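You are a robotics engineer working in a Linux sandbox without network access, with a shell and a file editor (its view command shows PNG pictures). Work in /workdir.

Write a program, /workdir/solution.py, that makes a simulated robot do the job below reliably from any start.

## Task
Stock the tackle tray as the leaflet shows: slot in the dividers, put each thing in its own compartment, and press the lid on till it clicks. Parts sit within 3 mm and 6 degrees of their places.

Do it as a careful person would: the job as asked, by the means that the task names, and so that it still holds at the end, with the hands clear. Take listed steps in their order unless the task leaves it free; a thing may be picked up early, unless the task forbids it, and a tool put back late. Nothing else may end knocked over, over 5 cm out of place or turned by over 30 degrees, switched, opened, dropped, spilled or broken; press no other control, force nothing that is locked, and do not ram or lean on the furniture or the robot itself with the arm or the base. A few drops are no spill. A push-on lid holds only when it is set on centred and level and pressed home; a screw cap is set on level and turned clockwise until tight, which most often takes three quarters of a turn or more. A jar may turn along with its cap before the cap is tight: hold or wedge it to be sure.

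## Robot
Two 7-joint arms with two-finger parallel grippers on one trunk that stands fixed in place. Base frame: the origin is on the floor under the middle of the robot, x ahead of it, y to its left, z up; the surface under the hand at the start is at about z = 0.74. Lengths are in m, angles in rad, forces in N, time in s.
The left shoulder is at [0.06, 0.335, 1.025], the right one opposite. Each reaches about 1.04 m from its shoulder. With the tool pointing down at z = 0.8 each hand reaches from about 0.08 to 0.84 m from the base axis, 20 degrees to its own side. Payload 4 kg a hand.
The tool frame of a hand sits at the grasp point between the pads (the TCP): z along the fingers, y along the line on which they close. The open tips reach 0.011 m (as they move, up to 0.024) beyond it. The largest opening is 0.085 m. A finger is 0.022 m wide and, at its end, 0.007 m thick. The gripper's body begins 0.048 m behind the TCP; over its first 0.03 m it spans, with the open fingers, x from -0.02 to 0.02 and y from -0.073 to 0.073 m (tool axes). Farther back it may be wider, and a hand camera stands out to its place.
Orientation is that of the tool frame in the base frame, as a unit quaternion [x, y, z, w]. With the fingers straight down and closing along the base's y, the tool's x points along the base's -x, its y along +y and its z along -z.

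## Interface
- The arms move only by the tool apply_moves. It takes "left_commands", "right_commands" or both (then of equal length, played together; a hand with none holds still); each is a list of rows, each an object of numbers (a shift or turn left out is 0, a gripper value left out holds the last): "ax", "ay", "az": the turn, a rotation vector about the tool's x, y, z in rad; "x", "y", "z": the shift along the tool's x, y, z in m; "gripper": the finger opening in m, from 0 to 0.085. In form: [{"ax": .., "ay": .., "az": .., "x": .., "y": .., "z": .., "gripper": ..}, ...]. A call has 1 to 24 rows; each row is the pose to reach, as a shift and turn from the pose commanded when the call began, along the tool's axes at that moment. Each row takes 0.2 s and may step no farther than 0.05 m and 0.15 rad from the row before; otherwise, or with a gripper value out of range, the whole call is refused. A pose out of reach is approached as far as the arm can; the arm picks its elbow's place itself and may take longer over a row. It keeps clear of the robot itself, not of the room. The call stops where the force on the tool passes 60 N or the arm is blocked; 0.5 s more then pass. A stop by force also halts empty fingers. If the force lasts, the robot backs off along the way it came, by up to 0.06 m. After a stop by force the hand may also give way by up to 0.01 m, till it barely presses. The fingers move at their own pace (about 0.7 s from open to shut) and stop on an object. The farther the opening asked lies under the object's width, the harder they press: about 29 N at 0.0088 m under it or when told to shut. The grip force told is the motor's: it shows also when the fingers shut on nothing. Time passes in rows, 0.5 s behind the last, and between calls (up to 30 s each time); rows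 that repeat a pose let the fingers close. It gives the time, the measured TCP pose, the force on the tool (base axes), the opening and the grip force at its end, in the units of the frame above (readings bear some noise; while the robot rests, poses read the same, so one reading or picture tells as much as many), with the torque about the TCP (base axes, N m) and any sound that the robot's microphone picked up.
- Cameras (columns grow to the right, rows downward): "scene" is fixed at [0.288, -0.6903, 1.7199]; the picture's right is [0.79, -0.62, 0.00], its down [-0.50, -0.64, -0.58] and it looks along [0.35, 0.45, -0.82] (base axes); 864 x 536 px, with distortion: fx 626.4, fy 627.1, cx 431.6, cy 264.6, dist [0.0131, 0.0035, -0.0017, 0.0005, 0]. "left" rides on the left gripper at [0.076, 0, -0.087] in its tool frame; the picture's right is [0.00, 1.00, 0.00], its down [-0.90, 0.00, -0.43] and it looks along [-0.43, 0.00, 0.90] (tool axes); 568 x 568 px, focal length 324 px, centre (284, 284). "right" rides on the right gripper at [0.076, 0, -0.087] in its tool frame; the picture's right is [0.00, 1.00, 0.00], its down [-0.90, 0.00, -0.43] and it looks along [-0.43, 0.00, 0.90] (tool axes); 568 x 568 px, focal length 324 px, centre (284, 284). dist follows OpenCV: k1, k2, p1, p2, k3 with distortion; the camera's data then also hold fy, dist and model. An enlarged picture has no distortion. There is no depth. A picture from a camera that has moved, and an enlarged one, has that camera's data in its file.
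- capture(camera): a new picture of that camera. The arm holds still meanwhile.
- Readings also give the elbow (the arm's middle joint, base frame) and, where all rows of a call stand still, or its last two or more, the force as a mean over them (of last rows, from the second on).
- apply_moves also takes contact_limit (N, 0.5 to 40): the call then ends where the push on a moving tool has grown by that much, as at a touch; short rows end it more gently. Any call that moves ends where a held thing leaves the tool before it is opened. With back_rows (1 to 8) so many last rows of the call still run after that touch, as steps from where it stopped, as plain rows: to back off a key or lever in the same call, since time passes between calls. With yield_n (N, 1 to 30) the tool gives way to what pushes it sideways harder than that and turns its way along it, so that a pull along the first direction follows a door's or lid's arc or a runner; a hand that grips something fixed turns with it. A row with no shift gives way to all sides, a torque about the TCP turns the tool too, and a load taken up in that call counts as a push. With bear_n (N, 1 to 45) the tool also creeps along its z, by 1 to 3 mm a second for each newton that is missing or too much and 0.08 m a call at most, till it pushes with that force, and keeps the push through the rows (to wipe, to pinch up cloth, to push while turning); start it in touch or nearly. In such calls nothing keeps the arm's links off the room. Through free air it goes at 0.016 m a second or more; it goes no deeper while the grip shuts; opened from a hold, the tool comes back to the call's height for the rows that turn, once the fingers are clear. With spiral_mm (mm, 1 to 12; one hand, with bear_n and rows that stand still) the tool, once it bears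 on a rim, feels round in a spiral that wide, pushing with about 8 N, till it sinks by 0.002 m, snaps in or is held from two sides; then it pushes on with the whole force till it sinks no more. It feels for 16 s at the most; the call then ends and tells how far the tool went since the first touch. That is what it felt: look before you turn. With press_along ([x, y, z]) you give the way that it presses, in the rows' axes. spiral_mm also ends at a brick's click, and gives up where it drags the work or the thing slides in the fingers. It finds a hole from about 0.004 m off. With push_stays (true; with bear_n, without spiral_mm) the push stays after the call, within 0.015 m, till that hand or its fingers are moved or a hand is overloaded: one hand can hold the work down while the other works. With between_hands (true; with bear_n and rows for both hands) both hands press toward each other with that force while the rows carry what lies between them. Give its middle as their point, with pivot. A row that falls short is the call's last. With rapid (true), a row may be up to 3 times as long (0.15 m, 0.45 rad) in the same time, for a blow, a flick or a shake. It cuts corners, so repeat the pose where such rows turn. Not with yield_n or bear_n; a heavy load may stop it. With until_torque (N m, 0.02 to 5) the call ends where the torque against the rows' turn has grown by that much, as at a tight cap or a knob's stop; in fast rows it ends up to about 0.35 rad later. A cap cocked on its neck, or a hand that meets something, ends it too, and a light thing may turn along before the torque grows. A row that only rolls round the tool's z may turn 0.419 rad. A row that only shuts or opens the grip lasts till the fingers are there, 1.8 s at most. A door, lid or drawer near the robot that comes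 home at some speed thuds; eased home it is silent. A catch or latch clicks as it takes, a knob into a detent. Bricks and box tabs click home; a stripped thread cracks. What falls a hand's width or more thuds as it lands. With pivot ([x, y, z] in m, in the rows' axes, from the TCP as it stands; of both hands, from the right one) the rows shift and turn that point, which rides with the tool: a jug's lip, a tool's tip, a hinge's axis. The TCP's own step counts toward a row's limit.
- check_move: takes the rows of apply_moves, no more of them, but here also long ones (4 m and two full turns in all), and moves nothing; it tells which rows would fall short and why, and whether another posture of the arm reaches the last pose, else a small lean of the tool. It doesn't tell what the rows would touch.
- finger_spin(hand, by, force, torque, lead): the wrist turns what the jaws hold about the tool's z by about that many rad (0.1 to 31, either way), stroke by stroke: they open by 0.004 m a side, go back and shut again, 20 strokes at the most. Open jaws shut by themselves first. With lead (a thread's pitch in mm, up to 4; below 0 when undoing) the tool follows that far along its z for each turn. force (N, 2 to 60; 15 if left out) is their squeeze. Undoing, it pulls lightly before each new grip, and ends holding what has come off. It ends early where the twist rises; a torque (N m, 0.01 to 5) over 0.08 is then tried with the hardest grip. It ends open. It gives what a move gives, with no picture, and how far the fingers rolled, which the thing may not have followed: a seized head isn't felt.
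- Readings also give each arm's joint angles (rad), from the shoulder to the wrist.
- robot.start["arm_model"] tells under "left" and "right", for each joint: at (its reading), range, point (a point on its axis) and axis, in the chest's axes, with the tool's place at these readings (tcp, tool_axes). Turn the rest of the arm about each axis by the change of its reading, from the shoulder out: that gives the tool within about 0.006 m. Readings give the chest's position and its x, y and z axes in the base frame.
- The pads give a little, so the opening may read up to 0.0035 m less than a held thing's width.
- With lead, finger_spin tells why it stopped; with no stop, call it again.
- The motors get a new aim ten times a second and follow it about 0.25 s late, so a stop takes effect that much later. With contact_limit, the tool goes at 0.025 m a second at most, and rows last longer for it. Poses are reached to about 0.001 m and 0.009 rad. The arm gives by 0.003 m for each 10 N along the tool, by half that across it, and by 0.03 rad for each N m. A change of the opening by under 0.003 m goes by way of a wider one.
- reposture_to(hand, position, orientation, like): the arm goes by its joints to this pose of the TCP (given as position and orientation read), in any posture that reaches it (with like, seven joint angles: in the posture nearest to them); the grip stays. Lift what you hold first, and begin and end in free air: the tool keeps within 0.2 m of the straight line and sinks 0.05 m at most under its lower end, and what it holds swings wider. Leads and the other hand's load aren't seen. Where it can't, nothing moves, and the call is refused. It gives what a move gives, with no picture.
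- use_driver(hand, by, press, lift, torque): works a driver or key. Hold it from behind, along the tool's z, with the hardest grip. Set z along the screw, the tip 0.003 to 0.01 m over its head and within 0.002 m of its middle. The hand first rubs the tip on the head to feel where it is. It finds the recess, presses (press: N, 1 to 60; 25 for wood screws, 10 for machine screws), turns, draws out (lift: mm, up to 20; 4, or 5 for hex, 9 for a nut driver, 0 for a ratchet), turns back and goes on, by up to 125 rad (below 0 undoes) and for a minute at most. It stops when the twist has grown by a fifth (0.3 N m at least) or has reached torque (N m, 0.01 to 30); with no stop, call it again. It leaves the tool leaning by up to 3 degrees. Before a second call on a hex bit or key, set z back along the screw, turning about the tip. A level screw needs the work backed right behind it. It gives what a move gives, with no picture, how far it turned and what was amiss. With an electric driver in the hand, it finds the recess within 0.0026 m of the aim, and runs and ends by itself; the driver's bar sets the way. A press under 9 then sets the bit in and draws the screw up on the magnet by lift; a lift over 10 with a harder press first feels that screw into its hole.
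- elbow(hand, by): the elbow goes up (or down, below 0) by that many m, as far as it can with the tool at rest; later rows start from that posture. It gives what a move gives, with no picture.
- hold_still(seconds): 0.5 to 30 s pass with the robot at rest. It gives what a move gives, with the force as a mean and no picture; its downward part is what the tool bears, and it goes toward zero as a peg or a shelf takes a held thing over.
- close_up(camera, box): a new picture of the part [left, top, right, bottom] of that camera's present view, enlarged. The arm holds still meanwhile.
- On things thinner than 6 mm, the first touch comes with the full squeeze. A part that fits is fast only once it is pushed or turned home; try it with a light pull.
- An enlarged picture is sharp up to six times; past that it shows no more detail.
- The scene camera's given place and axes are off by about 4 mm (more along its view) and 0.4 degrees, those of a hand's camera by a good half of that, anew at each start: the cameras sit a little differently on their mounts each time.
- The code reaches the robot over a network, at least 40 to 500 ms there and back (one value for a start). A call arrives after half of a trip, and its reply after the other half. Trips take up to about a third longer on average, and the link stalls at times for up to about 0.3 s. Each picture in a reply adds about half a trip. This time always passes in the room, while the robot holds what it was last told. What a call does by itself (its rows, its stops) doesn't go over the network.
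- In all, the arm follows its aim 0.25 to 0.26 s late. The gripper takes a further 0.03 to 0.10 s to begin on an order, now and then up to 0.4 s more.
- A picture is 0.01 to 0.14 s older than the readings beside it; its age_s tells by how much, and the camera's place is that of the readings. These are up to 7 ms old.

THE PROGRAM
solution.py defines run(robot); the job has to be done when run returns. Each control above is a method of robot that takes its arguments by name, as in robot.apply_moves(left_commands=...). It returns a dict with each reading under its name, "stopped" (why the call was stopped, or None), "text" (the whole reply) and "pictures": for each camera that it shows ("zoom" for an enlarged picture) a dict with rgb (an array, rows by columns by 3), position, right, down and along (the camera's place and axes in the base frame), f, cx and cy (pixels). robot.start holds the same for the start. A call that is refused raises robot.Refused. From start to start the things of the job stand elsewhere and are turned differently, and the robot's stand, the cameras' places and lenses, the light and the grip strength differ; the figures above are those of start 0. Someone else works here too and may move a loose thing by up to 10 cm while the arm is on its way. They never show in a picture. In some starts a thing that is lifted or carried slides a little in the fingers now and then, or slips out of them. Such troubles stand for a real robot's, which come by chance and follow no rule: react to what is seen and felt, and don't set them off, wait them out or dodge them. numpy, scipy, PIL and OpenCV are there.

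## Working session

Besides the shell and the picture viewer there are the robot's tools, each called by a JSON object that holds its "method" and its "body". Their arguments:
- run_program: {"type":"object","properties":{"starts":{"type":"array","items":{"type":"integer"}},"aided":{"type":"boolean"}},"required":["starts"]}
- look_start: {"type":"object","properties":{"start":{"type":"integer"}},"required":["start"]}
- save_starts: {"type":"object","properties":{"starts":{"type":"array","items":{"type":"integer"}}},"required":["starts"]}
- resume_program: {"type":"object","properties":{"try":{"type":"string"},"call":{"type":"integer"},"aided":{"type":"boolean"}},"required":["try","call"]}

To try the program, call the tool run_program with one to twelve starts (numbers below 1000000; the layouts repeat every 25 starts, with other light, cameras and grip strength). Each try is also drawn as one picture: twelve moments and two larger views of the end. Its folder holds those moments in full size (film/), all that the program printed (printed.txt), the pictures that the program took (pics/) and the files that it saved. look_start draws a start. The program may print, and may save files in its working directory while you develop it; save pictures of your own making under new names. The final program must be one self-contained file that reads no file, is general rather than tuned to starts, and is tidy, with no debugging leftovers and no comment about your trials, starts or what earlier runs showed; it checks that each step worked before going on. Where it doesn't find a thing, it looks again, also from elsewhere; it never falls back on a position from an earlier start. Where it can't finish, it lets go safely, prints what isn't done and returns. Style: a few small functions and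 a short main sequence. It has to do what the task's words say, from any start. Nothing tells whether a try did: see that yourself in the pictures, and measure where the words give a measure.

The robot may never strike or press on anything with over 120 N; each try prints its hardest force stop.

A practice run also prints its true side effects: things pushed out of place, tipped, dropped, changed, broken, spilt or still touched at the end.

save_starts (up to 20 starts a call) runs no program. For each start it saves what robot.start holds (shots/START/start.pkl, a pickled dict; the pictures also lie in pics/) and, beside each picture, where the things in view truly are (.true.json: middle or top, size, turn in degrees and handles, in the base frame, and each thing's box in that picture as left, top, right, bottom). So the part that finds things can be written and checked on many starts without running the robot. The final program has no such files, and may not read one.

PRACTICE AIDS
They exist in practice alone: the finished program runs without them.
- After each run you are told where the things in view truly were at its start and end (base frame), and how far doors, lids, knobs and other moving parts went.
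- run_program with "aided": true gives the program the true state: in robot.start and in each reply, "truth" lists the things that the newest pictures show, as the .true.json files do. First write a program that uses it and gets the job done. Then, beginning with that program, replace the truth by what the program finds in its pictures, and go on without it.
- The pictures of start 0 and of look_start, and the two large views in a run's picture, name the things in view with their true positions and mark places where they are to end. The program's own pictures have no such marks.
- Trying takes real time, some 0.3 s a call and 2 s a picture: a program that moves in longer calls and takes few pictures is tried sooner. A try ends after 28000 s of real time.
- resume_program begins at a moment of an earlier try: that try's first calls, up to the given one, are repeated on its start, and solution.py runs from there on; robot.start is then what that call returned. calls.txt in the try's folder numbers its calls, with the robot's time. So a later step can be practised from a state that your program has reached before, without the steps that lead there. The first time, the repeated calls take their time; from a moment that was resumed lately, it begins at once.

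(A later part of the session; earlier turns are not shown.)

```bash
cd /workdir && cat src/d_shape.py src/e_find.py
```

```text
# ---------------------------------------------------------------- what things look like

# A paint's direction in the plane of log(red/green) and log(blue/green), its spread (degrees) and least strength.
HUES = {"red": (-5, 14, 0.45), "pink": (34, 23, 0.3), "blue": (100, 62, 0.38), "yellow": (-84, 18, 0.45), "teal": (155, 20, 0.3),
        "green": (-138, 24, 0.48), "orange": (-38, 17, 0.75), "mat": (-148, 40, 0.12), "wood": (-42, 25, 0.25)}


def soft(value):
    return np.clip(0.5 + value, 0, 1).astype(np.float32)


def morph(image, operation, size):
    size = int(size) // 2 * 2 + 1
    return cv2.morphologyEx(image, operation, cv2.getStructuringElement(cv2.MORPH_ELLIPSE, (size, size)))


def paint_map(rgb, paint, scale):
    """How much each pixel looks like the paint, from 0 to 1; scale is in pixels per mm."""
    logs = np.log(cv2.GaussianBlur(rgb, (0, 0), max(0.6, 0.25 * scale)) + 6)
    light, chroma = logs.max(2), logs[..., 0] - logs[..., 1] + 1j * (logs[..., 2] - logs[..., 1])
    if paint in HUES:
        hue, spread, least = HUES[paint]
        chroma = chroma * np.exp(-1j * np.radians(hue))
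        likeness = soft(3 * (chroma.real / least - 1)) * soft((spread - abs(np.angle(chroma, deg=True))) / 6)
        return morph(likeness, cv2.MORPH_CLOSE, 3 * scale)
    if paint == "spot":
        return soft(morph(light, cv2.MORPH_BLACKHAT, 5 * scale) - 0.6)
    if paint == "edges":
        return soft(5 * morph(light, cv2.MORPH_GRADIENT, 5 * scale) - 1)
    if paint == "brass":
        golden = np.maximum(-chroma.imag - 0.9 * abs(chroma.real), 0)
        return morph(soft(7 * morph(golden, cv2.MORPH_TOPHAT, 3 * scale) - 1), cv2.MORPH_DILATE, 3 * scale)
    grey = soft((0.16 - abs(chroma - 0.02 - 0.02j)) / 0.12)
    light = light - np.median(light)
    if paint == "lead":
        return 0.6 * grey + 0.4 * soft(-2.5 * light - 0.6)
    return np.maximum(grey * soft(2 * light + 1), soft(3 * (logs.min(2) - np.median(logs.max(2))) - 0.5))


def lathe(profile, sides=24):
    """Corners of a body turned about z, from its profile of (z, radius) in mm."""
    angles = np.arange(sides) * 2 * np.pi / sides
    return 1e-3 * np.array([(r * np.cos(a), r * np.sin(a), z) for z, r in profile for a in angles])


def ball(radius):
    return lathe([(radius * np.cos(a), radius * np.sin(a)) for a in np.linspace(0.15, np.pi - 0.15, 11)])


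def skin(corners, count):
    """Samples of a convex body's surface: rows of point and normal, the normal as long as the sample's area."""
    middle, half = (corners.max(0) + corners.min(0)) / 2, np.ptp(corners, axis=0) / 2
    z, angle = np.linspace(1, -1, 2 * count + 1)[1::2], 2.39996 * np.arange(count)
    rays = half * np.c_[np.sqrt(1 - z * z) * np.cos(angle), np.sqrt(1 - z * z) * np.sin(angle), z]
    planes = ConvexHull(corners - middle).equations
    nearness = rays @ planes[:, :3].T / -planes[:, 3]
    normals, reach = planes[nearness.argmax(1), :3], 1 / nearness.max(1, keepdims=True)
    areas = 4 * np.pi / count * half.prod() * reach ** 2 / (rays * normals).sum(1, keepdims=True)
    return np.c_[middle + rays * reach, normals * areas]


@dataclass
class Shape:
    """A thing in its own frame, as it is to lie in the tray: z up, and x along it toward its head."""
    hull: np.ndarray
    patches: list                 # (paint, surface samples, weight); paint None is the thing's own colour
    grip: np.ndarray              # where the fingers take it
    depth: float                  # how far their tips go past that point
    width: float                  # across the fingers
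    opening: float                # at which the fingers let it go without wedging in its lane
    steady: bool                  # whether it rights itself from a slight tilt
    round: bool = True


def lure(profile, thickness, spot, eye, bill, grip, depth, opening):
    """A lure on its flank, with a white belly and bill toward y, and a dark spot and an eye on either side."""
    def pair(middle, radii):
        dome = skin(ball(1) * radii, 40)[:20] + 1e-3 * np.r_[middle, 0, 0, 0]
        return np.r_[dome, dome * [1, 1, -1, 1, 1, -1]]

    radius = max(ring[1] for ring in profile)
    hull = lathe(profile, 16)[:, ::-1] * [1, 1, thickness / 2 / radius]
    body = skin(hull, 600)
    belly = unit(body[:, 4:])[:, 0]
    plate = 1e-3 * np.array([(x, y + side, z * up) for x, y, z in bill for side in (-0.7, 0.7) for up in (-1, 1)])
    patches = [(None, body[belly < 0.7], 1), ("white", body[belly > 0.8], 1),
               ("white", skin(plate, 60), 2), ("edges", skin(ball(1.5) + plate[2:].mean(0), 20), 25),
               ("spot", np.r_[pair(*spot), pair(eye, (1.2, 1.2, 0.4))], 12), ("brass", pair(eye, (2.6, 2.6, 0.8)), 3)]
    return Shape(hull, patches, grip * X, depth, 2e-3 * radius, opening, steady=thickness < 1.5 * radius, round=False)


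def bobber():
    body, button = skin(ball(14.5), 500), skin(ball(3.3) + 0.0145 * Z, 120)
    patches = [(None, body[:250], 1), ("white", body[250:], 0.5), ("white", button[:45], 4)]
    return Shape(ball(14.5), patches, grip=0 * Z, depth=0.0063, width=0.029, opening=0.030, steady=False)


def sinker():
    hull = lathe([(-10, 8.5), (-8.7, 9.9), (-7, 10.4), (0, 9.2), (7, 7.2), (13.5, 3.3)])
    patches = [(None, skin(hull, 400), 1), ("brass", skin(ball(2) + 0.016 * Z, 40), 8)]
    return Shape(hull, patches, grip=-0.002 * Z, depth=0.007, width=0.0205, opening=0.025, steady=True)


def pot():
    cap, body = lathe([(4.2, 16.45), (10, 16.45), (10.8, 15.8)]), lathe([(-11, 15.3), (4.2, 15.8)])
    top, rest = skin(cap, 600), skin(body, 400)
    patches = [(None, top[unit(top[:, 3:])[:, 2] > -0.5], 1), ("white", rest[unit(rest[:, 3:])[:, 2] < 0.5], 0.5)]
    return Shape(np.r_[cap, body], patches, grip=0.008 * Z, depth=0.005, width=0.033, opening=0.04, steady=True)


def plate():
    """A divider that lies on its face."""
    hull = DIVIDER[:, [0, 2, 1]]
    return Shape(hull, [(None, skin(hull, 1200), 0.75)], grip=0 * Z, depth=0.001, width=0.0573, opening=0.0655, steady=False, round=False)


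MINNOW = lure([(-52, 1.6), (-38, 4.8), (-28, 6.5), (-18, 7.8), (-8, 8.8), (6, 9.5), (22, 9), (32, 7.9), (42, 5.6), (49, 1.8)],
              thickness=16.4, spot=[(14.3, -1.9, 7.9), (2.3, 1.2, 0.1)], eye=(40.3, -2.1, 6.2),
              bill=[(46.3, 3.5, 3.3), (55.3, 8, 5.2)], grip=0.004, depth=0.007, opening=0.023)
CRANKBAIT = lure([(-31.6, 2), (-18, 7.5), (-8, 10.8), (0, 12.5), (6, 13), (12, 12.3), (17, 10.5), (22, 7.3), (25.5, 2.5)],
                 thickness=18, spot=[(5.7, -2.7, 8.6), (1.4, 1.8, 0.1)], eye=(20.6, -2.4, 7.2),
                 bill=[(23.7, 4.7, 4), (33.2, 9.3, 7)], grip=0.0135, depth=0.0057, opening=0.028)
BOBBER, SINKER, POT, PLATE = bobber(), sinker(), pot(), plate()


class Evidence:
    """What one view says for and against poses of a shape near a point."""

    def __init__(self, view, shape, colour, point):
        self.shape, self.inverse, self.focal = shape, np.linalg.inv(view.pose), np.float32(view.focal)
        scale = 1e-3 * view.focal / np.linalg.norm(point - view.pose[:3, 3])
        length = int(1e3 * np.ptp(shape.hull, axis=0).max() * scale)
        side = length + int(70 * scale)
        corner = np.round(view.project(point) - side / 2)
        window = np.indices((side, side)).T + corner
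        rgb, free = sample(view.rgb, window), sample(view.free, window).astype(np.float32)
        self.centre, self.patches = (view.centre - corner).astype(np.float32), []
        for paint, samples, weight in shape.patches:
            likeness = paint_map(rgb, paint or colour, scale)
            likeness = (likeness - np.maximum(0.4, cv2.blur(likeness, (2 * length,) * 2))) * free
            self.patches.append((cv2.GaussianBlur(weight * likeness, (0, 0), 0.4 * scale), samples.astype(np.float32)))
        logs = cv2.GaussianBlur(np.log(rgb + 10), (0, 0), max(0.7, 0.4 * scale))
        slope = np.stack(np.gradient(logs, axis=(1, 0)), -1) * scale
        slope = np.take_along_axis(slope, (slope ** 2).sum(3, keepdims=True).argmax(2, keepdims=True), 2)[:, :, 0]
        self.slope = (slope / (np.linalg.norm(slope, axis=2, keepdims=True) + 0.15) * free[..., None]).astype(np.float32)

    def pixels(self, local, points):
        points = points.astype(np.float32) @ local[:, :3, :3].transpose(0, 2, 1) + local[:, None, :3, 3]
        return points[..., :2] * (self.focal / points[..., 2:]) + self.centre

    def agreement(self, poses):
        """For each pose, how well the paints and the outline agree with the view; each is about 1 at best."""
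        local = (self.inverse @ poses).astype(np.float32)
        eye = -unit((local[:, None, :3, 3] @ local[:, :3, :3])[:, 0])
        paint = sum((sample(likeness, self.pixels(local, samples[:, :3])) * np.maximum(eye @ samples[:, 3:].T, 0)).sum(1)
                    for likeness, samples in self.patches)
        hull = self.pixels(local, self.shape.hull)
        rim = np.take_along_axis(hull, (COMPASS @ hull.transpose(0, 2, 1)).argmax(2)[..., None], 1)
        sides = np.roll(rim, -1, 1) - rim
        edge = sum(abs((sample(self.slope, rim + k * sides)[..., ::-1] * sides) @ np.float32([1, -1])).sum(1) for k in (0.17, 0.5, 0.83))
        return paint / (0.45 * np.ptp(self.shape.hull, axis=0)[:2].prod()), edge / (2.2 * np.linalg.norm(sides, axis=2).sum(1))


COMPASS = np.float32([(np.cos(a), np.sin(a)) for a in np.arange(32) * np.pi / 16])
CHANCE = np.random.default_rng(0)


def jiggled(poses, spread, count):
    """So many random variations of each pose, most of them small."""
    steps = CHANCE.normal(size=(len(poses) * count, 6)) * CHANCE.random((len(poses) * count, 6)) ** 2 * spread
    return np.repeat(poses, count, 0) @ frame(steps[:, :3], turn(steps[:, 3:]))


def search(views, shape, colour, poses, spread, prior, rounds=30):
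    """Climb from the poses to the one that agrees best with the views; gives it and its agreement with each."""
    evidence = [Evidence(view, shape, colour, poses[:, :3, 3].mean(0)) for view in views]

    def merit(poses):
        return np.mean([sum(one.agreement(poses)) for one in evidence], axis=0) / 2 - prior(poses)

    values = merit(poses)
    for part in np.linspace(0, 1, rounds):
        keep = np.argsort(-values)[:int(40 * 0.06 ** part)]
        poses, values, count = poses[keep], values[keep], 240 // len(keep)
        tried = jiggled(poses, np.multiply(spread, 0.15 ** part), count)
        merits = merit(tried)
        best = merits.reshape(-1, count).argmax(1) + count * np.arange(len(keep))
        better = merits[best] > values
        poses[better], values[better] = tried[best[better]], merits[best[better]]
    pose = poses[values.argmax()]
    return pose, np.array([one.agreement(pose[None]) for one in evidence])[..., 0]


def foot(shape, poses):
    """The height of a shape's lowest point."""
    return poses[..., 2, 3] + (poses[..., 2, :3] @ shape.hull.T).min(-1)


def search_lying(views, shape, colour, point, ground=(TABLE, FLOOR), rounds=30):
    """The pose of a thing that lies near the point, any way up, on ground between two heights."""
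    count = 1200
    rolls = CHANCE.uniform(-np.pi, np.pi, (count, 1)) * (np.arange(count)[:, None] % 3 > 0)
    poses = frame(point + CHANCE.normal(size=(count, 3)) * 0.005, turn(CHANCE.uniform(-np.pi, np.pi, (count, 1)) * Z) @ turn(rolls * X))
    poses[:, 2, 3] += CHANCE.uniform(*ground, count) - foot(shape, poses)
    steadiness = 0.05 if shape.steady and np.ptp(ground) < 0.002 else 0.01

    def prior(poses):
        height, tilt = foot(shape, poses), np.arccos(np.clip(poses[:, 2, 2], -1, 1))
        afloat = abs(height - np.clip(height, ground[0] - 0.001, ground[1] + 0.001))
        return np.minimum(30 * afloat, 0.25) + steadiness * np.minimum(tilt / 0.12, 1)

    pose, agreement = search(views, shape, colour, poses, [0.005] * 3 + [0.6, 0.3, 0.3], prior, rounds)
    if shape.round or len(views) < 2:
        return pose, agreement
    # A lure has much the same outline when it is rolled over or turned end for end.
    turns = Rotation.from_euler("ZX", list(itertools.product((0, np.pi), np.arange(24) * np.pi / 12))).as_matrix()
    poses = np.r_[pose[None], jiggled(pose @ frame(axes=turns), [0.005, 0.001, 0.001, 0.2, 0.02, 0.02], 15)]
    return search(views, shape, colour, poses, [0.002] * 3 + [0.3, 0.05, 0.05], prior, 15)


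# ---------------------------------------------------------------- finding the tackle

# Spots to look at, from the tray's middle.
BESIDE_TRAY = [(-0.3, -0.02), (-0.2, 0.1), (-0.35, 0.26), (-0.2, 0.34), (0.02, 0.32), (0.08, 0.16)]
ELSEWHERE = [(0.14, 0.42), (-0.1, 0.5), (0, -0.06), (-0.18, -0.14)]


@dataclass(eq=False)
class Thing:
    name: str
    shape: Shape
    colour: str
    lane: int
    span: tuple                   # the slots between which its compartment lies
    pose: np.ndarray = None       # where it was last seen or put
    moves: int = 0
    corrections: int = 0
    doubted: bool = False         # whether the last look before gripping it missed it
    waits: bool = False           # whether it is left until its neighbours are out of the way
    done: bool = False

    @property
    def compartment(self):
        """The corners of its compartment, in the tray's frame."""
        ends = np.clip(SLOT * np.array(self.span) + (0.001, -0.001), WALL - TRAY_HALF[1], TRAY_HALF[1] - WALL)
        return box(((WALL - LANE) / 2, ends[0], FLOOR - RIM), ((LANE - WALL) / 2, ends[1], FLOOR - RIM)) + self.lane * LANE * X

    @property
    def place(self):
        """Its pose in the tray's frame: in the middle of its compartment, head to the left."""
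        return frame(self.compartment.mean(0) - self.shape.hull[:, 2].min() * Z, turn(np.pi / 2 * Z))

    @property
    def grip(self):
        """The point at which the fingers take it; a pot is taken by whichever end is up."""
        return placed(self.pose, self.shape.grip * (self.pose[2, 2] if self.shape is POT else 1))

    def houses(self, tray, pose):
        return (abs(between(tray, pose)[:2] - self.place[:2, 3]) < np.ptp(self.compartment, axis=0)[:2] / 2).all()

    def covers(self, point):
        if self.pose is None:
            return False
        rim = cv2.convexHull(np.float32(placed(self.pose, self.shape.hull)[:, :2]))
        return cv2.pointPolygonTest(rim, point[:2].tolist(), True) > -0.006

    def error(self, tray):
        """How far it is shifted and turned from its place."""
        shift, angle = between(tray @ self.place, self.pose).reshape(2, 3)
        return np.linalg.norm([shift * [1, 1, 0], swing(Z, self.pose[:3, 2]) if self.shape.round else angle], axis=1)


def leaflet():
    return [Thing("blue minnow", MINNOW, "blue", 1, (0, 3)), Thing("pink minnow", MINNOW, "pink", 1, (-3, 0)),
            Thing("red crankbait", CRANKBAIT, "red", 0, (1, 3)), Thing("yellow crankbait", CRANKBAIT, "yellow", 0, (-1, 1)),
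            Thing("green crankbait", CRANKBAIT, "green", 0, (-3, -1)),
            Thing("first bobber", BOBBER, "red", -1, (2, 3)), Thing("second bobber", BOBBER, "red", -1, (1, 2)),
            Thing("first sinker", SINKER, "lead", -1, (0, 1)), Thing("second sinker", SINKER, "lead", -1, (-1, 0)),
            Thing("split shot pot", POT, "lead", -1, (-2, -1)), Thing("swivel pot", POT, "blue", -1, (-3, -2))]


def bare_map(view, paint):
    """Where a view shows the bare mat, or the bare wood."""
    return paint_map(view.rgb, paint, 0) * (1 - np.max([paint_map(view.rgb, other, 1) for other in ("green", "yellow", "red")], axis=0))


def sightings(view, grid, where, shape, colour):
    """Likely poses of one kind of thing in a wide view, each with its agreement and how it stands out from the bench."""
    points, size, spots = grid.points(MAT + 0.008), 0.3 * shape.width / grid.cell, []
    for paint, most in ((colour, 6), ("white", 2))[:1 + (shape is POT or shape is BOBBER)]:      # these are white underneath
        likeness = sample(paint_map(view.rgb, paint, 1), view.project(points))
        response = (cv2.GaussianBlur(likeness, (0, 0), size) - cv2.GaussianBlur(likeness, (0, 0), 2.5 * size)) * view.shows(points)
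        peaks = np.argwhere(where & (response > 0.12) & (response == ndimage.maximum_filter(response, int(0.03 / grid.cell))))
        spots += sorted(map(tuple, peaks), key=lambda peak: -response[peak])[:most]
    bare = np.maximum(bare_map(view, "mat"), bare_map(view, "wood"))
    for pose, agreement in (search_lying([view], shape, colour, points[spot], rounds=12) for spot in spots):
        rim, inward = outline(view, pose, shape.hull)
        outside, inside = (sample(bare, view.project(placed(pose, rim)) + step * inward).mean() for step in (-5, 4))
        yield pose, agreement.mean(), outside - inside


class Tackle:
    """The things to be stocked, and a map of the bench round them."""

    def __init__(self, bench):
        self.bench, self.things, self.mistaken = bench, leaflet(), []
        self.origin = bench.tray[:3, 3] * [1, 1, 0]
        self.grid = Grid(self.origin + 0.1 * Y, np.array([0.36, 0.56]))
        self.mat, self.wood = np.zeros((2, *self.grid.shape), np.uint8)     # where they were seen bare
        self.ground = self.clutter = None

    def chart(self):
        """Look the bench over, if that has not been done yet."""
        if self.ground is None:
            self.survey(BESIDE_TRAY, tray_too=False)

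    def survey(self, spots, least=0.4, tray_too=True):
        """Look at spots of the bench for the things whose whereabouts are unknown."""
        views = []
        for x, y in spots:
            arm, point = self.bench.left if y > 0.02 else self.bench.right, self.origin + (x, y, MAT)
            self.bench.make_way(arm, point)
            arm.face(point, 0.32, slant=-0.2)
            views.append(arm.snap())
        self.map_ground(views)
        extent = morph(self.mat, cv2.MORPH_DILATE, 100) | morph(self.wood, cv2.MORPH_DILATE, 50)
        tray = self.grid.fill(np.zeros_like(extent), placed(self.bench.tray, 1.15 * TRAY_RIM), 1)
        self.assign(views, [extent > tray] + [tray > 0] * tray_too, least)
        self.clutter[morph(self.heights(self.things), cv2.MORPH_DILATE, 25) > 0] = 0

    def seek(self, thing):
        """Look for a thing round where it was last, then all over the bench."""
        last, thing.pose = thing.pose, None
        if last is not None:
            self.mistaken.append((thing.shape, last))
            self.survey([last[:2, 3] - self.origin[:2]], least=0.55)
        if thing.pose is None:
            self.survey(CHANCE.normal(BESIDE_TRAY + ELSEWHERE, 0.02))

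    def map_ground(self, views):
        """Chart the table, the mat, the rack and the leaflet; whatever else hides wood or mat is clutter."""
        grid = self.grid
        for view, (paint, bare, z) in itertools.product(views, (("mat", self.mat, MAT), ("wood", self.wood, TABLE))):
            seen = (sample(bare_map(view, paint), view.project(grid.points(z))) > 0.5) & view.shows(grid.points(z))
            bare |= morph(seen.astype(np.uint8), cv2.MORPH_OPEN, 15)
        points, pieces = grid.points(TABLE), ndimage.label(self.mat)[0]
        self.ground = grid.fill(np.float32(points[..., 2]), points[pieces == np.bincount(pieces[pieces > 0]).argmax()], MAT)
        self.clutter = morph(1 - np.where(self.ground > (TABLE + MAT) / 2, self.mat, self.wood), cv2.MORPH_OPEN, 7)
        self.ground = morph(self.ground, cv2.MORPH_DILATE, 5)
        for pose in self.bench.rack:
            grid.fill(self.ground, placed(pose, HOLDER), MAT + 0.012)
        large = points[morph(self.clutter, cv2.MORPH_OPEN, 70) > 0] - self.origin
        behind = large[(large[:, 0] > 0.125) & (large[:, 0] < 0.26) & (abs(large[:, 1] - 0.22) < 0.12)]
        foot_x = behind[:, 0].min(initial=0.26)
        left_y = behind[behind[:, 0] < foot_x + 0.05, 1].max(initial=0.1) + 0.005
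        for step in range(8):     # the leaflet leans back
            grid.fill(self.ground, self.origin + box((foot_x + 0.012 * step, -0.3, 0), (0.36, left_y, 0)), RIM + 0.033 * step)
        print('  leaflet',foot_x,left_y,[v.n for v in views])

    def heights(self, things):
        heights = np.zeros(self.grid.shape, np.float32)
        for corners in (placed(thing.pose, thing.shape.hull) for thing in things if thing.pose is not None):
            self.grid.fill(heights, corners, corners[:, 2].max())
        return heights

    def assign(self, views, regions, least):
        """Give each lost thing the best sighting that no other thing accounts for."""
        leads = [(self.merit(thing, *sighting), sighting[0], thing)
                 for thing, view, region in itertools.product(self.things, views, regions) if thing.pose is None
                 for sighting in sightings(view, self.grid, region, thing.shape, thing.colour)]
        for merit, pose, thing in sorted(leads, key=lambda lead: -lead[0]):
            if merit > least and thing.pose is None and not any(other.covers(pose[:3, 3]) for other in self.things):
                thing.pose = pose
                print('  sighted',thing.name,round(merit,2),show(pose))

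    def merit(self, thing, pose, agreement, contrast):
        """How much a sighting counts. A large thing goes before a small one that fits a part of it."""
        refuted = sum(shape is thing.shape and apart(pose, old)[0] < 0.02 for shape, old in self.mistaken)
        contrast = 0.3 if self.bench.in_tray(pose) else contrast
        return agreement + 0.4 * (contrast - 0.5) + 4 * (thing.shape.width - 0.025) - 0.08 * refuted

    def ground_under(self, thing):
        """The lowest and the highest ground on which the thing may be lying."""
        if self.bench.in_tray(thing.pose):
            return FLOOR, FLOOR
        points = np.r_[thing.shape.hull, skin(thing.shape.hull, 50)[:, :3]]
        heights = self.grid.read(self.ground, placed(thing.pose, points + 0.006 * unit(points)))
        return min(heights.min(), MAT), min(heights.max(), MAT + 0.012)

    def inspect(self, thing):
        """Measure a thing's pose in two close views; tells whether it is there."""
        point, views = thing.pose[:3, 3], []
        arm, inside = self.bench.arm_for(point), self.bench.in_tray(thing.pose)
        twists = np.array([1.57, -1.57]) - bearing(point - arm.shoulder) if inside else np.array([1.9, -1.9])
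        for twist in sorted(twists, key=lambda twist: -twist * arm.roll(arm.aim)):
            arm.face(point, 0.19, twist, -0.27 if inside else -0.35)
            views.append(arm.snap(point, np.ptp(thing.shape.hull, axis=0).max() + 0.08))
        pose, agreement = search_lying(views, thing.shape, thing.colour, point, self.ground_under(thing))
        if agreement.mean() < 0.75 and thing.colour != "lead":       # it may have come to rest on top of something
            perched = search_lying(views, thing.shape, thing.colour, point, (MAT, RIM))
            if perched[1].mean() > agreement.mean() + 0.1:
                pose, agreement = perched
        print('  inspect',arm.side,[v.n for v in views],show(pose),'tilt',round(tilt(pose)),'moved',(pose-thing.pose)[:3,3]*1e3,agreement.ravel());note('inspect',thing.name,views,pose)
        if agreement.mean() < 0.52 or agreement[:, 1].mean() < 0.66:
            return False
        thing.pose = pose
        if inside:
            self.bench.tray = self.bench.refit_tray(*views)
            for twin in self.things:
                if twin.shape is thing.shape and twin.colour == thing.colour and not twin.done and twin.houses(self.bench.tray, pose):
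                    thing.span, twin.span = twin.span, thing.span
        return True
```

```bash
cd /workdir && cat src/f_move.py
```

```text
# ---------------------------------------------------------------- moving the tackle

LANE_GAP = 0.028                  # the widest opening at which the fingers go freely into a lane
ALLEY = TRAY_HALF + 0.028         # how far from the tray's middle things are carried round it


class Relief:
    """Heights of all that a hand has to clear when it moves one thing."""

    def __init__(self, tackle, thing):
        tray, self.grid = tackle.bench.tray, tackle.grid
        ground = self.grid.fill(tackle.ground.copy(), placed(tray, TRAY_RIM), RIM)
        for other in {thing, *tackle.things}:
            if other is thing or other.houses(tray, thing.pose):
                self.grid.fill(ground, placed(tray, other.compartment), FLOOR)
        for ribs in placed(tray, RIBS):
            self.grid.fill(ground, ribs, RIM)
        self.solid = np.maximum(ground, tackle.heights(set(tackle.things) - {thing}))
        self.roomy = morph(np.maximum(self.solid, tackle.clutter * np.float32(MAT + 0.012)), cv2.MORPH_DILATE, 11)

    def overlap(self, poses, gap):
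        """How far the hand would have to rise to clear what is solid, and to have room to spare."""
        boxes = np.array(hand_boxes(gap))
        parts = [(boxes[:, None] + boxes[:, :, None]) / 2, np.linspace(boxes[2:4, ::2], boxes[2:4, 1::2], 7),
                 np.linspace(boxes[:2, 1::4], boxes[:2, 3::4], 5), np.linspace(boxes[2:4, 1::4], boxes[2:4, 3::4], 9)]
        points = np.unique(np.concatenate([part.reshape(-1, 3) for part in parts]).round(4), axis=0)
        points = points @ poses[:, :3, :3].transpose(0, 2, 1) + poses[:, None, :3, 3]
        return [np.maximum((self.grid.read(heights, points) - points[..., 2]).max(1) + 0.0012, 0) for heights in (self.solid, self.roomy)]

    def sweep(self, poses, gap, width):
        """The same for fingers that shut from the gap to that width."""
        return np.max([self.overlap(poses, step) for step in np.linspace(gap, width, 2 + int((gap - width) / 0.015))], axis=0)

    def distances(self):
        """From either shoulder to each cell."""
        return np.array([np.linalg.norm((self.grid.points(0) - shoulder)[..., :2], axis=2) for shoulder in SHOULDER.values()])

    def way_out(self, thing):
        """The short, unobstructed way along the ground that gives a thing the most room, within reach."""
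        corners = placed(thing.pose, thing.shape.hull)
        free = self.roomy < corners[:, 2].min() + 0.006
        room = self.grid.cell * (np.minimum(ndimage.distance_transform_edt(free), 30) - 5 * ndimage.distance_transform_edt(~free))
        merit = room - 2 * np.maximum(self.distances().min(0) - 0.8, 0)
        return max(np.pad(0.025 * COMPASS, ((0, 0), (0, 1))),
                   key=lambda way: sum(self.grid.read(merit, corners + part * way).sum() for part in (0.3, 0.6, 1)))

    def free_spot(self):
        """A point of the mat with room round it, in reach of both arms."""
        points = self.grid.points(MAT)
        room = ndimage.distance_transform_edt(abs(self.roomy - MAT) < 0.001) * self.grid.cell
        stretch = self.distances().max(0)
        merit = np.minimum(room, 0.07) - 0.02 * stretch - 2 * np.maximum(stretch - 0.68, 0)
        return points[np.unravel_index(merit.argmax(), merit.shape)]


@dataclass
class Move:
    cost: float
    arm: Arm
    gap: float
    pick: np.ndarray
    put: np.ndarray


def attitudes(heading):
    """Tool axes for headings all round, with every lean across and along the fingers."""
    angles = itertools.product(heading + np.arange(24) * np.pi / 12, np.linspace(-0.45, 0.45, 19), np.linspace(-1, 1, 21))
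    return Rotation.from_euler("ZXY", list(angles)).as_matrix() @ attitude(0)


def awkwardness(arm, poses):
    return 2 * poses[:, 2, 0] ** 2 + 5 * poses[:, 2, 1] ** 2 + 20 * np.maximum(arm.stretch(poses) - 0.7, 0)


def grasps(arm, relief, shape, point, axes, gap):
    """The tool poses that can straddle a shape's grip point, raised clear of what lies around, and their costs."""
    poses = pinch(point + shape.depth * axes[:, :, 2], axes, shape.width)
    poses = poses[arm.serves(poses)]
    lift, roomy = relief.sweep(poses, gap, shape.width)
    poses[:, 2, 3] += lift
    loss = (lift[:, None] * abs(poses[:, 2, :3]) / [0.01, 0.003, shape.depth]).max(1)      # of the pads' hold on the point
    costs = 5 * loss ** 2 + np.minimum(roomy - lift, 0.015) / 0.006 + awkwardness(arm, poses) + 0.02 * arm.roll(poses) ** 2
    return poses[loss < 0.9], costs[loss < 0.9]


def picks(bench, arm, relief, thing):
    """The ways for an arm to take a thing: tool poses, costs and openings, cheapest first."""
    shape, point, found = thing.shape, thing.grip, []
    axis, gaps = thing.pose[:3, 2 if shape.round else 0], shape.width + np.array([0.004, 0.008, 0.014] + [0.026, 0.044] * (not shape.round))
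    if bench.in_tray(thing.pose):
        aside = between(bench.tray, frame(point))[0]
        point = point + np.clip(LANE * round(aside / LANE) - aside, -0.002, 0.002) * bench.tray[:3, 0]
        gaps[0] = min(gaps[0], max(LANE_GAP, shape.opening - 0.002))
    axes = attitudes(bearing(axis if abs(axis[2]) < 0.998 else bench.tray[:, 0]))
    body = (placed(thing.pose, skin(shape.hull, 150)[:, :3]) - point) @ axes
    breadth = 2 * (abs(body[..., 1]) * (abs(body[..., 0]) < 0.012)).max(1)       # of what comes between the fingers
    for gap in gaps:
        square = (abs(axes[:, :, 1] @ axis) < 0.07) | (breadth < gap - 0.005) & (not shape.round)
        poses, costs = grasps(arm, relief, shape, point, axes[square], gap)
        costs += 0.008 / max(gap - shape.width, 0.004) + 35 * (gap - shape.width) + 12 * abs(poses[:, :3, 1] @ axis)
        costs += 0.3 * min(thing.moves, 3) * CHANCE.random(len(costs))
        found.append((poses, costs, np.full(len(costs), gap)))
    poses, costs, gaps = map(np.concatenate, zip(*found))
    best = np.argsort(costs)[:1500]
    return poses[best], costs[best], gaps[best]


def moves_into_tray(arm, relief, thing, place, poses, costs, gaps):
    """The best ways to lay the thing straight into its place, the fingers closing across the lane."""
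    holds = np.linalg.inv(thing.pose) @ poses
    for side in (1, -1):
        spin = wrap(side * np.pi / 2 - bearing(holds[:, :, 1]))
        puts = place @ frame(axes=turn(spin[:, None] * Z)) @ holds
        fits = arm.serves(puts) & (relief.overlap(puts, min(thing.shape.width, 0.024))[0] < 0.003)
        total = costs + 10 * awkwardness(arm, puts) + 0.5 * (puts[:, 1, 0] * arm.shoulder[1] < 0)
        total = np.where(fits & (thing.shape.round | (abs(spin) < 0.07)), total, np.inf)
        best = total.argmin()
        yield Move(total[best], arm, gaps[best], poses[best], puts[best])


def moves_onto_mat(arm, relief, thing, spot, poses, costs, gaps):
    """The best way to lay the thing on the free spot, as near to right way up as one move can bring it."""
    shape = thing.shape
    point = spot + (shape.grip[2] - shape.hull[:, 2].min()) * Z
    puts, put_costs = grasps(arm, relief, shape, point, attitudes(0), shape.width + 0.006)
    length = np.ptp(shape.hull[:, 0])
    beds = point + np.linspace(-0.6, 0.6, 7)[:, None, None] * length * unit(np.cross(Z, puts[:, :3, 1]))
    put_costs += 4 * (abs(relief.grid.read(relief.roomy, beds) - MAT) > 0.001).sum(0)
    held = np.linalg.inv(poses) @ thing.pose
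    ahead, aside, up = (held[:, :3, k] @ puts[:, 2, :3].T for k in range(3))
    if shape.round:
        amiss = 15 * np.arctan2(np.hypot(ahead, aside), up)
    else:
        pitch = np.arctan2(abs(ahead), np.hypot(aside, up))
        amiss = 15 * np.arctan2(abs(aside), up) + 17 * pitch + 1 - held[:, :3, 0] @ puts[:, 1, :3].T
    total = costs[:, None] + put_costs + amiss + 2 * thing.moves + 3
    if total.size:
        pick, put = np.unravel_index(total.argmin(), total.shape)
        rise = max(MAT - foot(shape, puts[put] @ held[pick]), -0.003)
        yield Move(total.min(), arm, gaps[pick], poses[pick], shifted(puts[put], rise * Z))


def moves_for(bench, relief, thing, spot=None):
    for arm in (bench.left, bench.right):
        ways = picks(bench, arm, relief, thing)
        if len(ways[0]):
            yield from moves_into_tray(arm, relief, thing, bench.tray @ thing.place, *ways)
            if spot is not None:
                yield from moves_onto_mat(arm, relief, thing, spot, *ways)


def plan(tackle, thing):
    """The cheapest move that brings the thing into its place or nearer to that, if there is any."""
    bench, relief = tackle.bench, Relief(tackle, thing)
    spot = relief.free_spot()
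    handy = replace(thing, pose=frame(spot - thing.shape.hull[:, 2].min() * Z, thing.place[:3, :3]))
    onward = min([30] + [move.cost for move in moves_for(bench, relief, handy)])       # saved by going straight in
    moves = [replace(move, cost=move.cost - onward * bench.in_tray(move.put)) for move in moves_for(bench, relief, thing, spot)]
    print('  plan',[(m.arm.side[0],round(float(m.cost),1)) for m in moves],'spot',spot,round(onward,1))
    return min((move for move in moves if move.cost < np.inf), key=lambda move: move.cost, default=None)


def track(views, thing, expected, leeway):
    """The thing's pose near the expected one, and how well it agrees with the views."""
    def prior(poses):
        steps = np.linalg.inv(expected) @ poses
        steps = np.c_[steps[:, :3, 3], Rotation.from_matrix(steps[:, :3, :3]).as_rotvec()] / leeway
        return 0.03 * np.log1p(steps ** 2).sum(1)

    poses = np.r_[expected[None], jiggled(expected[None], 2 * np.array(leeway), 300)]
    pose, agreement = search(views, thing.shape, thing.colour, poses, leeway, prior, 20)
    print('  track',[v.n for v in views],between(expected,pose)*[1e3,1e3,1e3,57.3,57.3,57.3],agreement.ravel());note('track',thing.name,views,pose)
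    return pose, agreement.mean()


def pick_up(bench, thing, move, width):
    """Take the thing, after a last look from just above it; gives its pose in the tool's frame."""
    arm, inside = move.arm, bench.in_tray(thing.pose)
    bench.make_way(arm, thing.pose[:3, 3])
    hover = nudged(move.pick, [0, 0, -0.045 if inside else -0.03, 0, 0, 0])
    arm.travel(hover, gap=move.gap)
    arm.home_in(hover)
    if not inside:
        pose, agreement = track([arm.snap()], thing, thing.pose, [0.002] * 3 + [0.03] * 3)
        if (agreement < 0.35 or apart(pose, thing.pose)[0] > 0.004) and not thing.doubted:
            thing.doubted = True
            raise Trouble(f"the {thing.name} has moved")
    thing.doubted = False
    arm.take(move.pick, width)
    print('  took',round(arm.gap*1e3,1),between(move.pick,arm.pose)*1e3,arm.force)
    return centred(np.linalg.inv(arm.pose) @ thing.pose)


def centred(held):
    """The pads draw what they hold to the middle between them."""
    return shifted(held, -held[1, 3] * Y)


def aim_at_place(bench, thing, move, held):
    """Measure how the thing sits in the fingers; gives the tool pose that lays it in its place."""
    arm = move.arm
    views = bench.two_views(arm, (arm.pose @ held)[:3, 3], 0.15)
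    pose, _ = track(views, thing, arm.pose @ held, [0.003] * 3 + [0.06] * 3)
    held, place = centred(np.linalg.inv(arm.pose) @ pose), bench.tray @ thing.place
    laid = move.put @ held
    amiss = swing(laid[:3, 2], Z) if thing.shape.round else turn_of(place @ np.linalg.inv(laid))
    put = move.put @ frame(axes=turn(np.clip(amiss @ move.put[:3, :3], [-0.02, -0.2, -0.1], [0.02, 0.2, 0.1])))
    put = shifted(put, (place - put @ held)[:3, 3])
    if thing.shape is POT:        # the fingers cannot follow it down, so it drops the last bit
        put[2, 3] = RIM + tip_length(arm.gap) - 0.004
    return put


def bring_round(bench, arm, thing, goal):
    """Carry a thing round the tray and in by its own lane, not over the other compartments."""
    start, (x, y) = arm.aim, between(bench.tray, arm.aim)[:2]
    if thing.lane < 0:
        corners = [(-ALLEY[0], ALLEY[1])] * int(x > -ALLEY[0] and y > TRAY_HALF[1]) + [(-ALLEY[0], thing.place[1, 3])]
    else:
        corners = [(-ALLEY[0], ALLEY[1])] * int(x < 0 and y < TRAY_HALF[1]) + [(thing.place[0, 3], ALLEY[1])]
    if bench.in_tray(start) or x > -TRAY_HALF[0] and y < TRAY_HALF[1]:
        return arm.travel(goal)
    points = np.r_[start[None, :3, 3], placed(bench.tray, np.pad(corners, ((0, 0), (0, 1)))), goal[None, :3, 3]] * [1, 1, 0]
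    run = np.r_[0, np.cumsum(np.linalg.norm(np.diff(points, axis=0), axis=1))]
    angles = arm.angles(start) + np.outer(np.minimum(run / run[-2], 1), arm.angles(goal) - arm.angles(start))
    route = [frame(point + (TRAVEL - 0.015) * Z, attitude(angle[0], angle[1:])) for point, angle in zip(points, angles)]
    arm.move(*map(arm.eased, route), goal)


def lay_in_tray(bench, thing, move, held):
    arm = move.arm
    bring_round(bench, arm, thing, shifted(move.put, 0.052 * Z))
    for _ in range(3):
        put = aim_at_place(bench, thing, move, held)
        arm.move(shifted(put, 0.045 * Z), pace=0.005)
        arm.home_in(shifted(put, 0.045 * Z), 0.0005)
        if arm.lower(put, -0.004) < 0.006:
            arm.home_in(shifted(put, 0.004 * Z))
            arm.lower(put, 0.002)
        print('  laid',(arm.pose-put)[:3,3]*1e3,arm.force,round(arm.gap*1e3,1),extra(arm))
        if (arm.pose - put)[2, 3] < 0.006:
            thing.pose = bench.tray @ thing.place
            return arm.release(thing.shape.opening)
        arm.move(shifted(arm.aim, (put[2, 3] + 0.052 - arm.aim[2, 3]) * Z), pace=0.008)
    raise Trouble(f"the {thing.name} does not go down into its compartment")


def lay_on_mat(bench, thing, move, held):
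    arm = move.arm
    bench.make_way(arm, move.put[:3, 3])
    arm.travel(shifted(move.put, 0.02 * Z))
    if arm.lower(move.put, 0.008) > 0.01:
        raise Trouble("something lies in the way on the mat")
    print('  staged',(arm.pose-move.put)[:3,3]*1e3,arm.force,round(arm.gap*1e3,1))
    thing.pose = arm.pose @ held
    arm.release(arm.gap + 0.009)


def carry(bench, thing, move, width):
    held = pick_up(bench, thing, move, width)
    try:
        (lay_in_tray if bench.in_tray(move.put) else lay_on_mat)(bench, thing, move, held)
    except Slip:
        thing.pose = move.arm.pose @ held
        thing.pose[2, 3] = MAT + 0.01
        raise


def drag(tackle, thing, host):
    """Press the finger tips on a thing's back and draw it into the host's place, or with no host into the open."""
    shape, arm, relief, ways = thing.shape, tackle.bench.arm_for(thing.grip), Relief(tackle, thing), []
    target = tackle.bench.tray @ host.place if host else shifted(thing.pose, relief.way_out(thing))
    angle = 0 if shape.round else wrap(2 * (bearing(target[:, 0]) - bearing(thing.pose[:, 0]))) / 2
    top = np.r_[thing.grip[:2], placed(thing.pose, shape.hull)[:, 2].max()]
    way = (target[:3, 3] + turn(angle * Z) @ (top - thing.pose[:3, 3]) - top) * [1, 1, 0]
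    axis = np.cross(Z, unit(way)) if shape.round else thing.pose[:3, 0]
    axes = attitudes(bearing(tackle.bench.tray[:, 0] if shape.round else axis))
    breadth = min(shape.width, 2 * np.ptp(shape.hull[:, 2]))
    for gap, offset in [(share * breadth, 0) for share in (0.7, 0.5, 0.3)] + [(0, offset) for offset in (0, 0.003, 0.006)]:
        lowest = -0.011 * np.clip(8 * axes[:, 2:, 0], -1, 1) * axes[:, :, 0]      # of a leaning finger's tip
        poses = pinch(top + offset * unit(way) - lowest, axes, gap)
        poses = poses[arm.serves(poses) & (abs(poses[:, 2, 1]) < 0.25)]
        costs = np.dot((1000, 200), relief.overlap(poses, gap)) + 10 * awkwardness(arm, poses) + 3 * abs(poses[:, :3, 1] @ axis)
        ways += zip(costs + 100 * (offset - gap) + 0.02 * arm.roll(poses) ** 2, itertools.repeat(gap), poses)
    if not ways:
        raise Trouble(f"the {thing.name} is out of reach")
    cost, gap, pose = min(ways, key=lambda way: way[0])
    arm.travel(shifted(pose, 0.025 * Z), gap=gap)
    arm.home_in(shifted(pose, 0.025 * Z))
    arm.feel(shifted(pose, -0.012 * Z), limit=2, pace=0.002)
    print('  drag',arm.side,round(cost,1),gap,att(pose),way*1e3,round(np.degrees(angle),1),(arm.pose-pose)[:3,3]*1e3,arm.force)
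    with suppress(Slip):          # the robot may take the thing for one that it holds
        if (arm.pose - pose)[2, 3] < 0.006:
            goal = shifted(spun(arm.pose, angle), way)
            arm.slide(goal)
            print('  dragged',(arm.pose-goal)[:3,3]*1e3,arm.force)
        arm.move(arm.eased(shifted(arm.aim, 0.04 * Z)), pace=0.008, rest=0)


def advance(tackle, thing, patience):
    """Look at a thing and make one move with it, unless it is in its place or a move costs more than the patience."""
    bench = tackle.bench
    if thing.pose is None or not tackle.inspect(thing):
        return tackle.seek(thing)
    host = next((other for other in tackle.things if other.houses(bench.tray, thing.pose)), None)
    error = thing.error(bench.tray)
    if host is thing: print('  error',round(error[0]*1e3,1),round(np.degrees(error[1]),1),between(bench.tray@thing.place,thing.pose)*[1e3,1e3,1e3,57.3,57.3,57.3])
    if host is thing and ((error < 0.85 * TOLERANCE).all() or thing.corrections > 7):
        thing.done = True
        return
    thing.corrections += host is thing
    move = plan(tackle, thing)
    thing.waits = not bench.in_tray(thing.pose) and (move.cost if move else np.inf) > patience
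    if thing.waits:
        return
    thing.moves += 1
    lies_flat = host is thing and thing.pose[2, 2] > np.cos(0.85 * TOLERANCE[1]) and error[1] < np.pi / 2
    if move and (thing.shape is SINKER or not lies_flat):
        print('  move',move.arm.side,round(move.cost,1),round(move.gap,3),'pick',att(move.pick),'put',att(move.put))
        carry(bench, thing, move, thing.shape.width)
    else:
        drag(tackle, thing, host)


def stow(tackle, thing, patience):
    """Work on one thing until it is in its place or had better wait for more room."""
    thing.waits = False
    for spent in range(10):
        if thing.done or thing.waits:
            return
        print(thing.name,patience,spent,'t',round(max(tackle.bench.left.reply['t'],tackle.bench.right.reply['t'])),clock())
        tackle.bench.attempt(advance, tackle, thing, patience - 2 * spent, tries=1)


def stock(tackle):
    """Bring the things into their places, the easy ones first. After any mishap, look them all over again."""
    bench = tackle.bench
    if not bench.attempt(tackle.chart):
        return
    for _ in range(3):
        mishaps = bench.mishaps
        for thing in tackle.things:
            thing.done = False
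        for patience, thing in itertools.product((12, 27, np.inf), reversed(tackle.things)):
            stow(tackle, thing, patience)
        if bench.mishaps == mishaps:
            return
```

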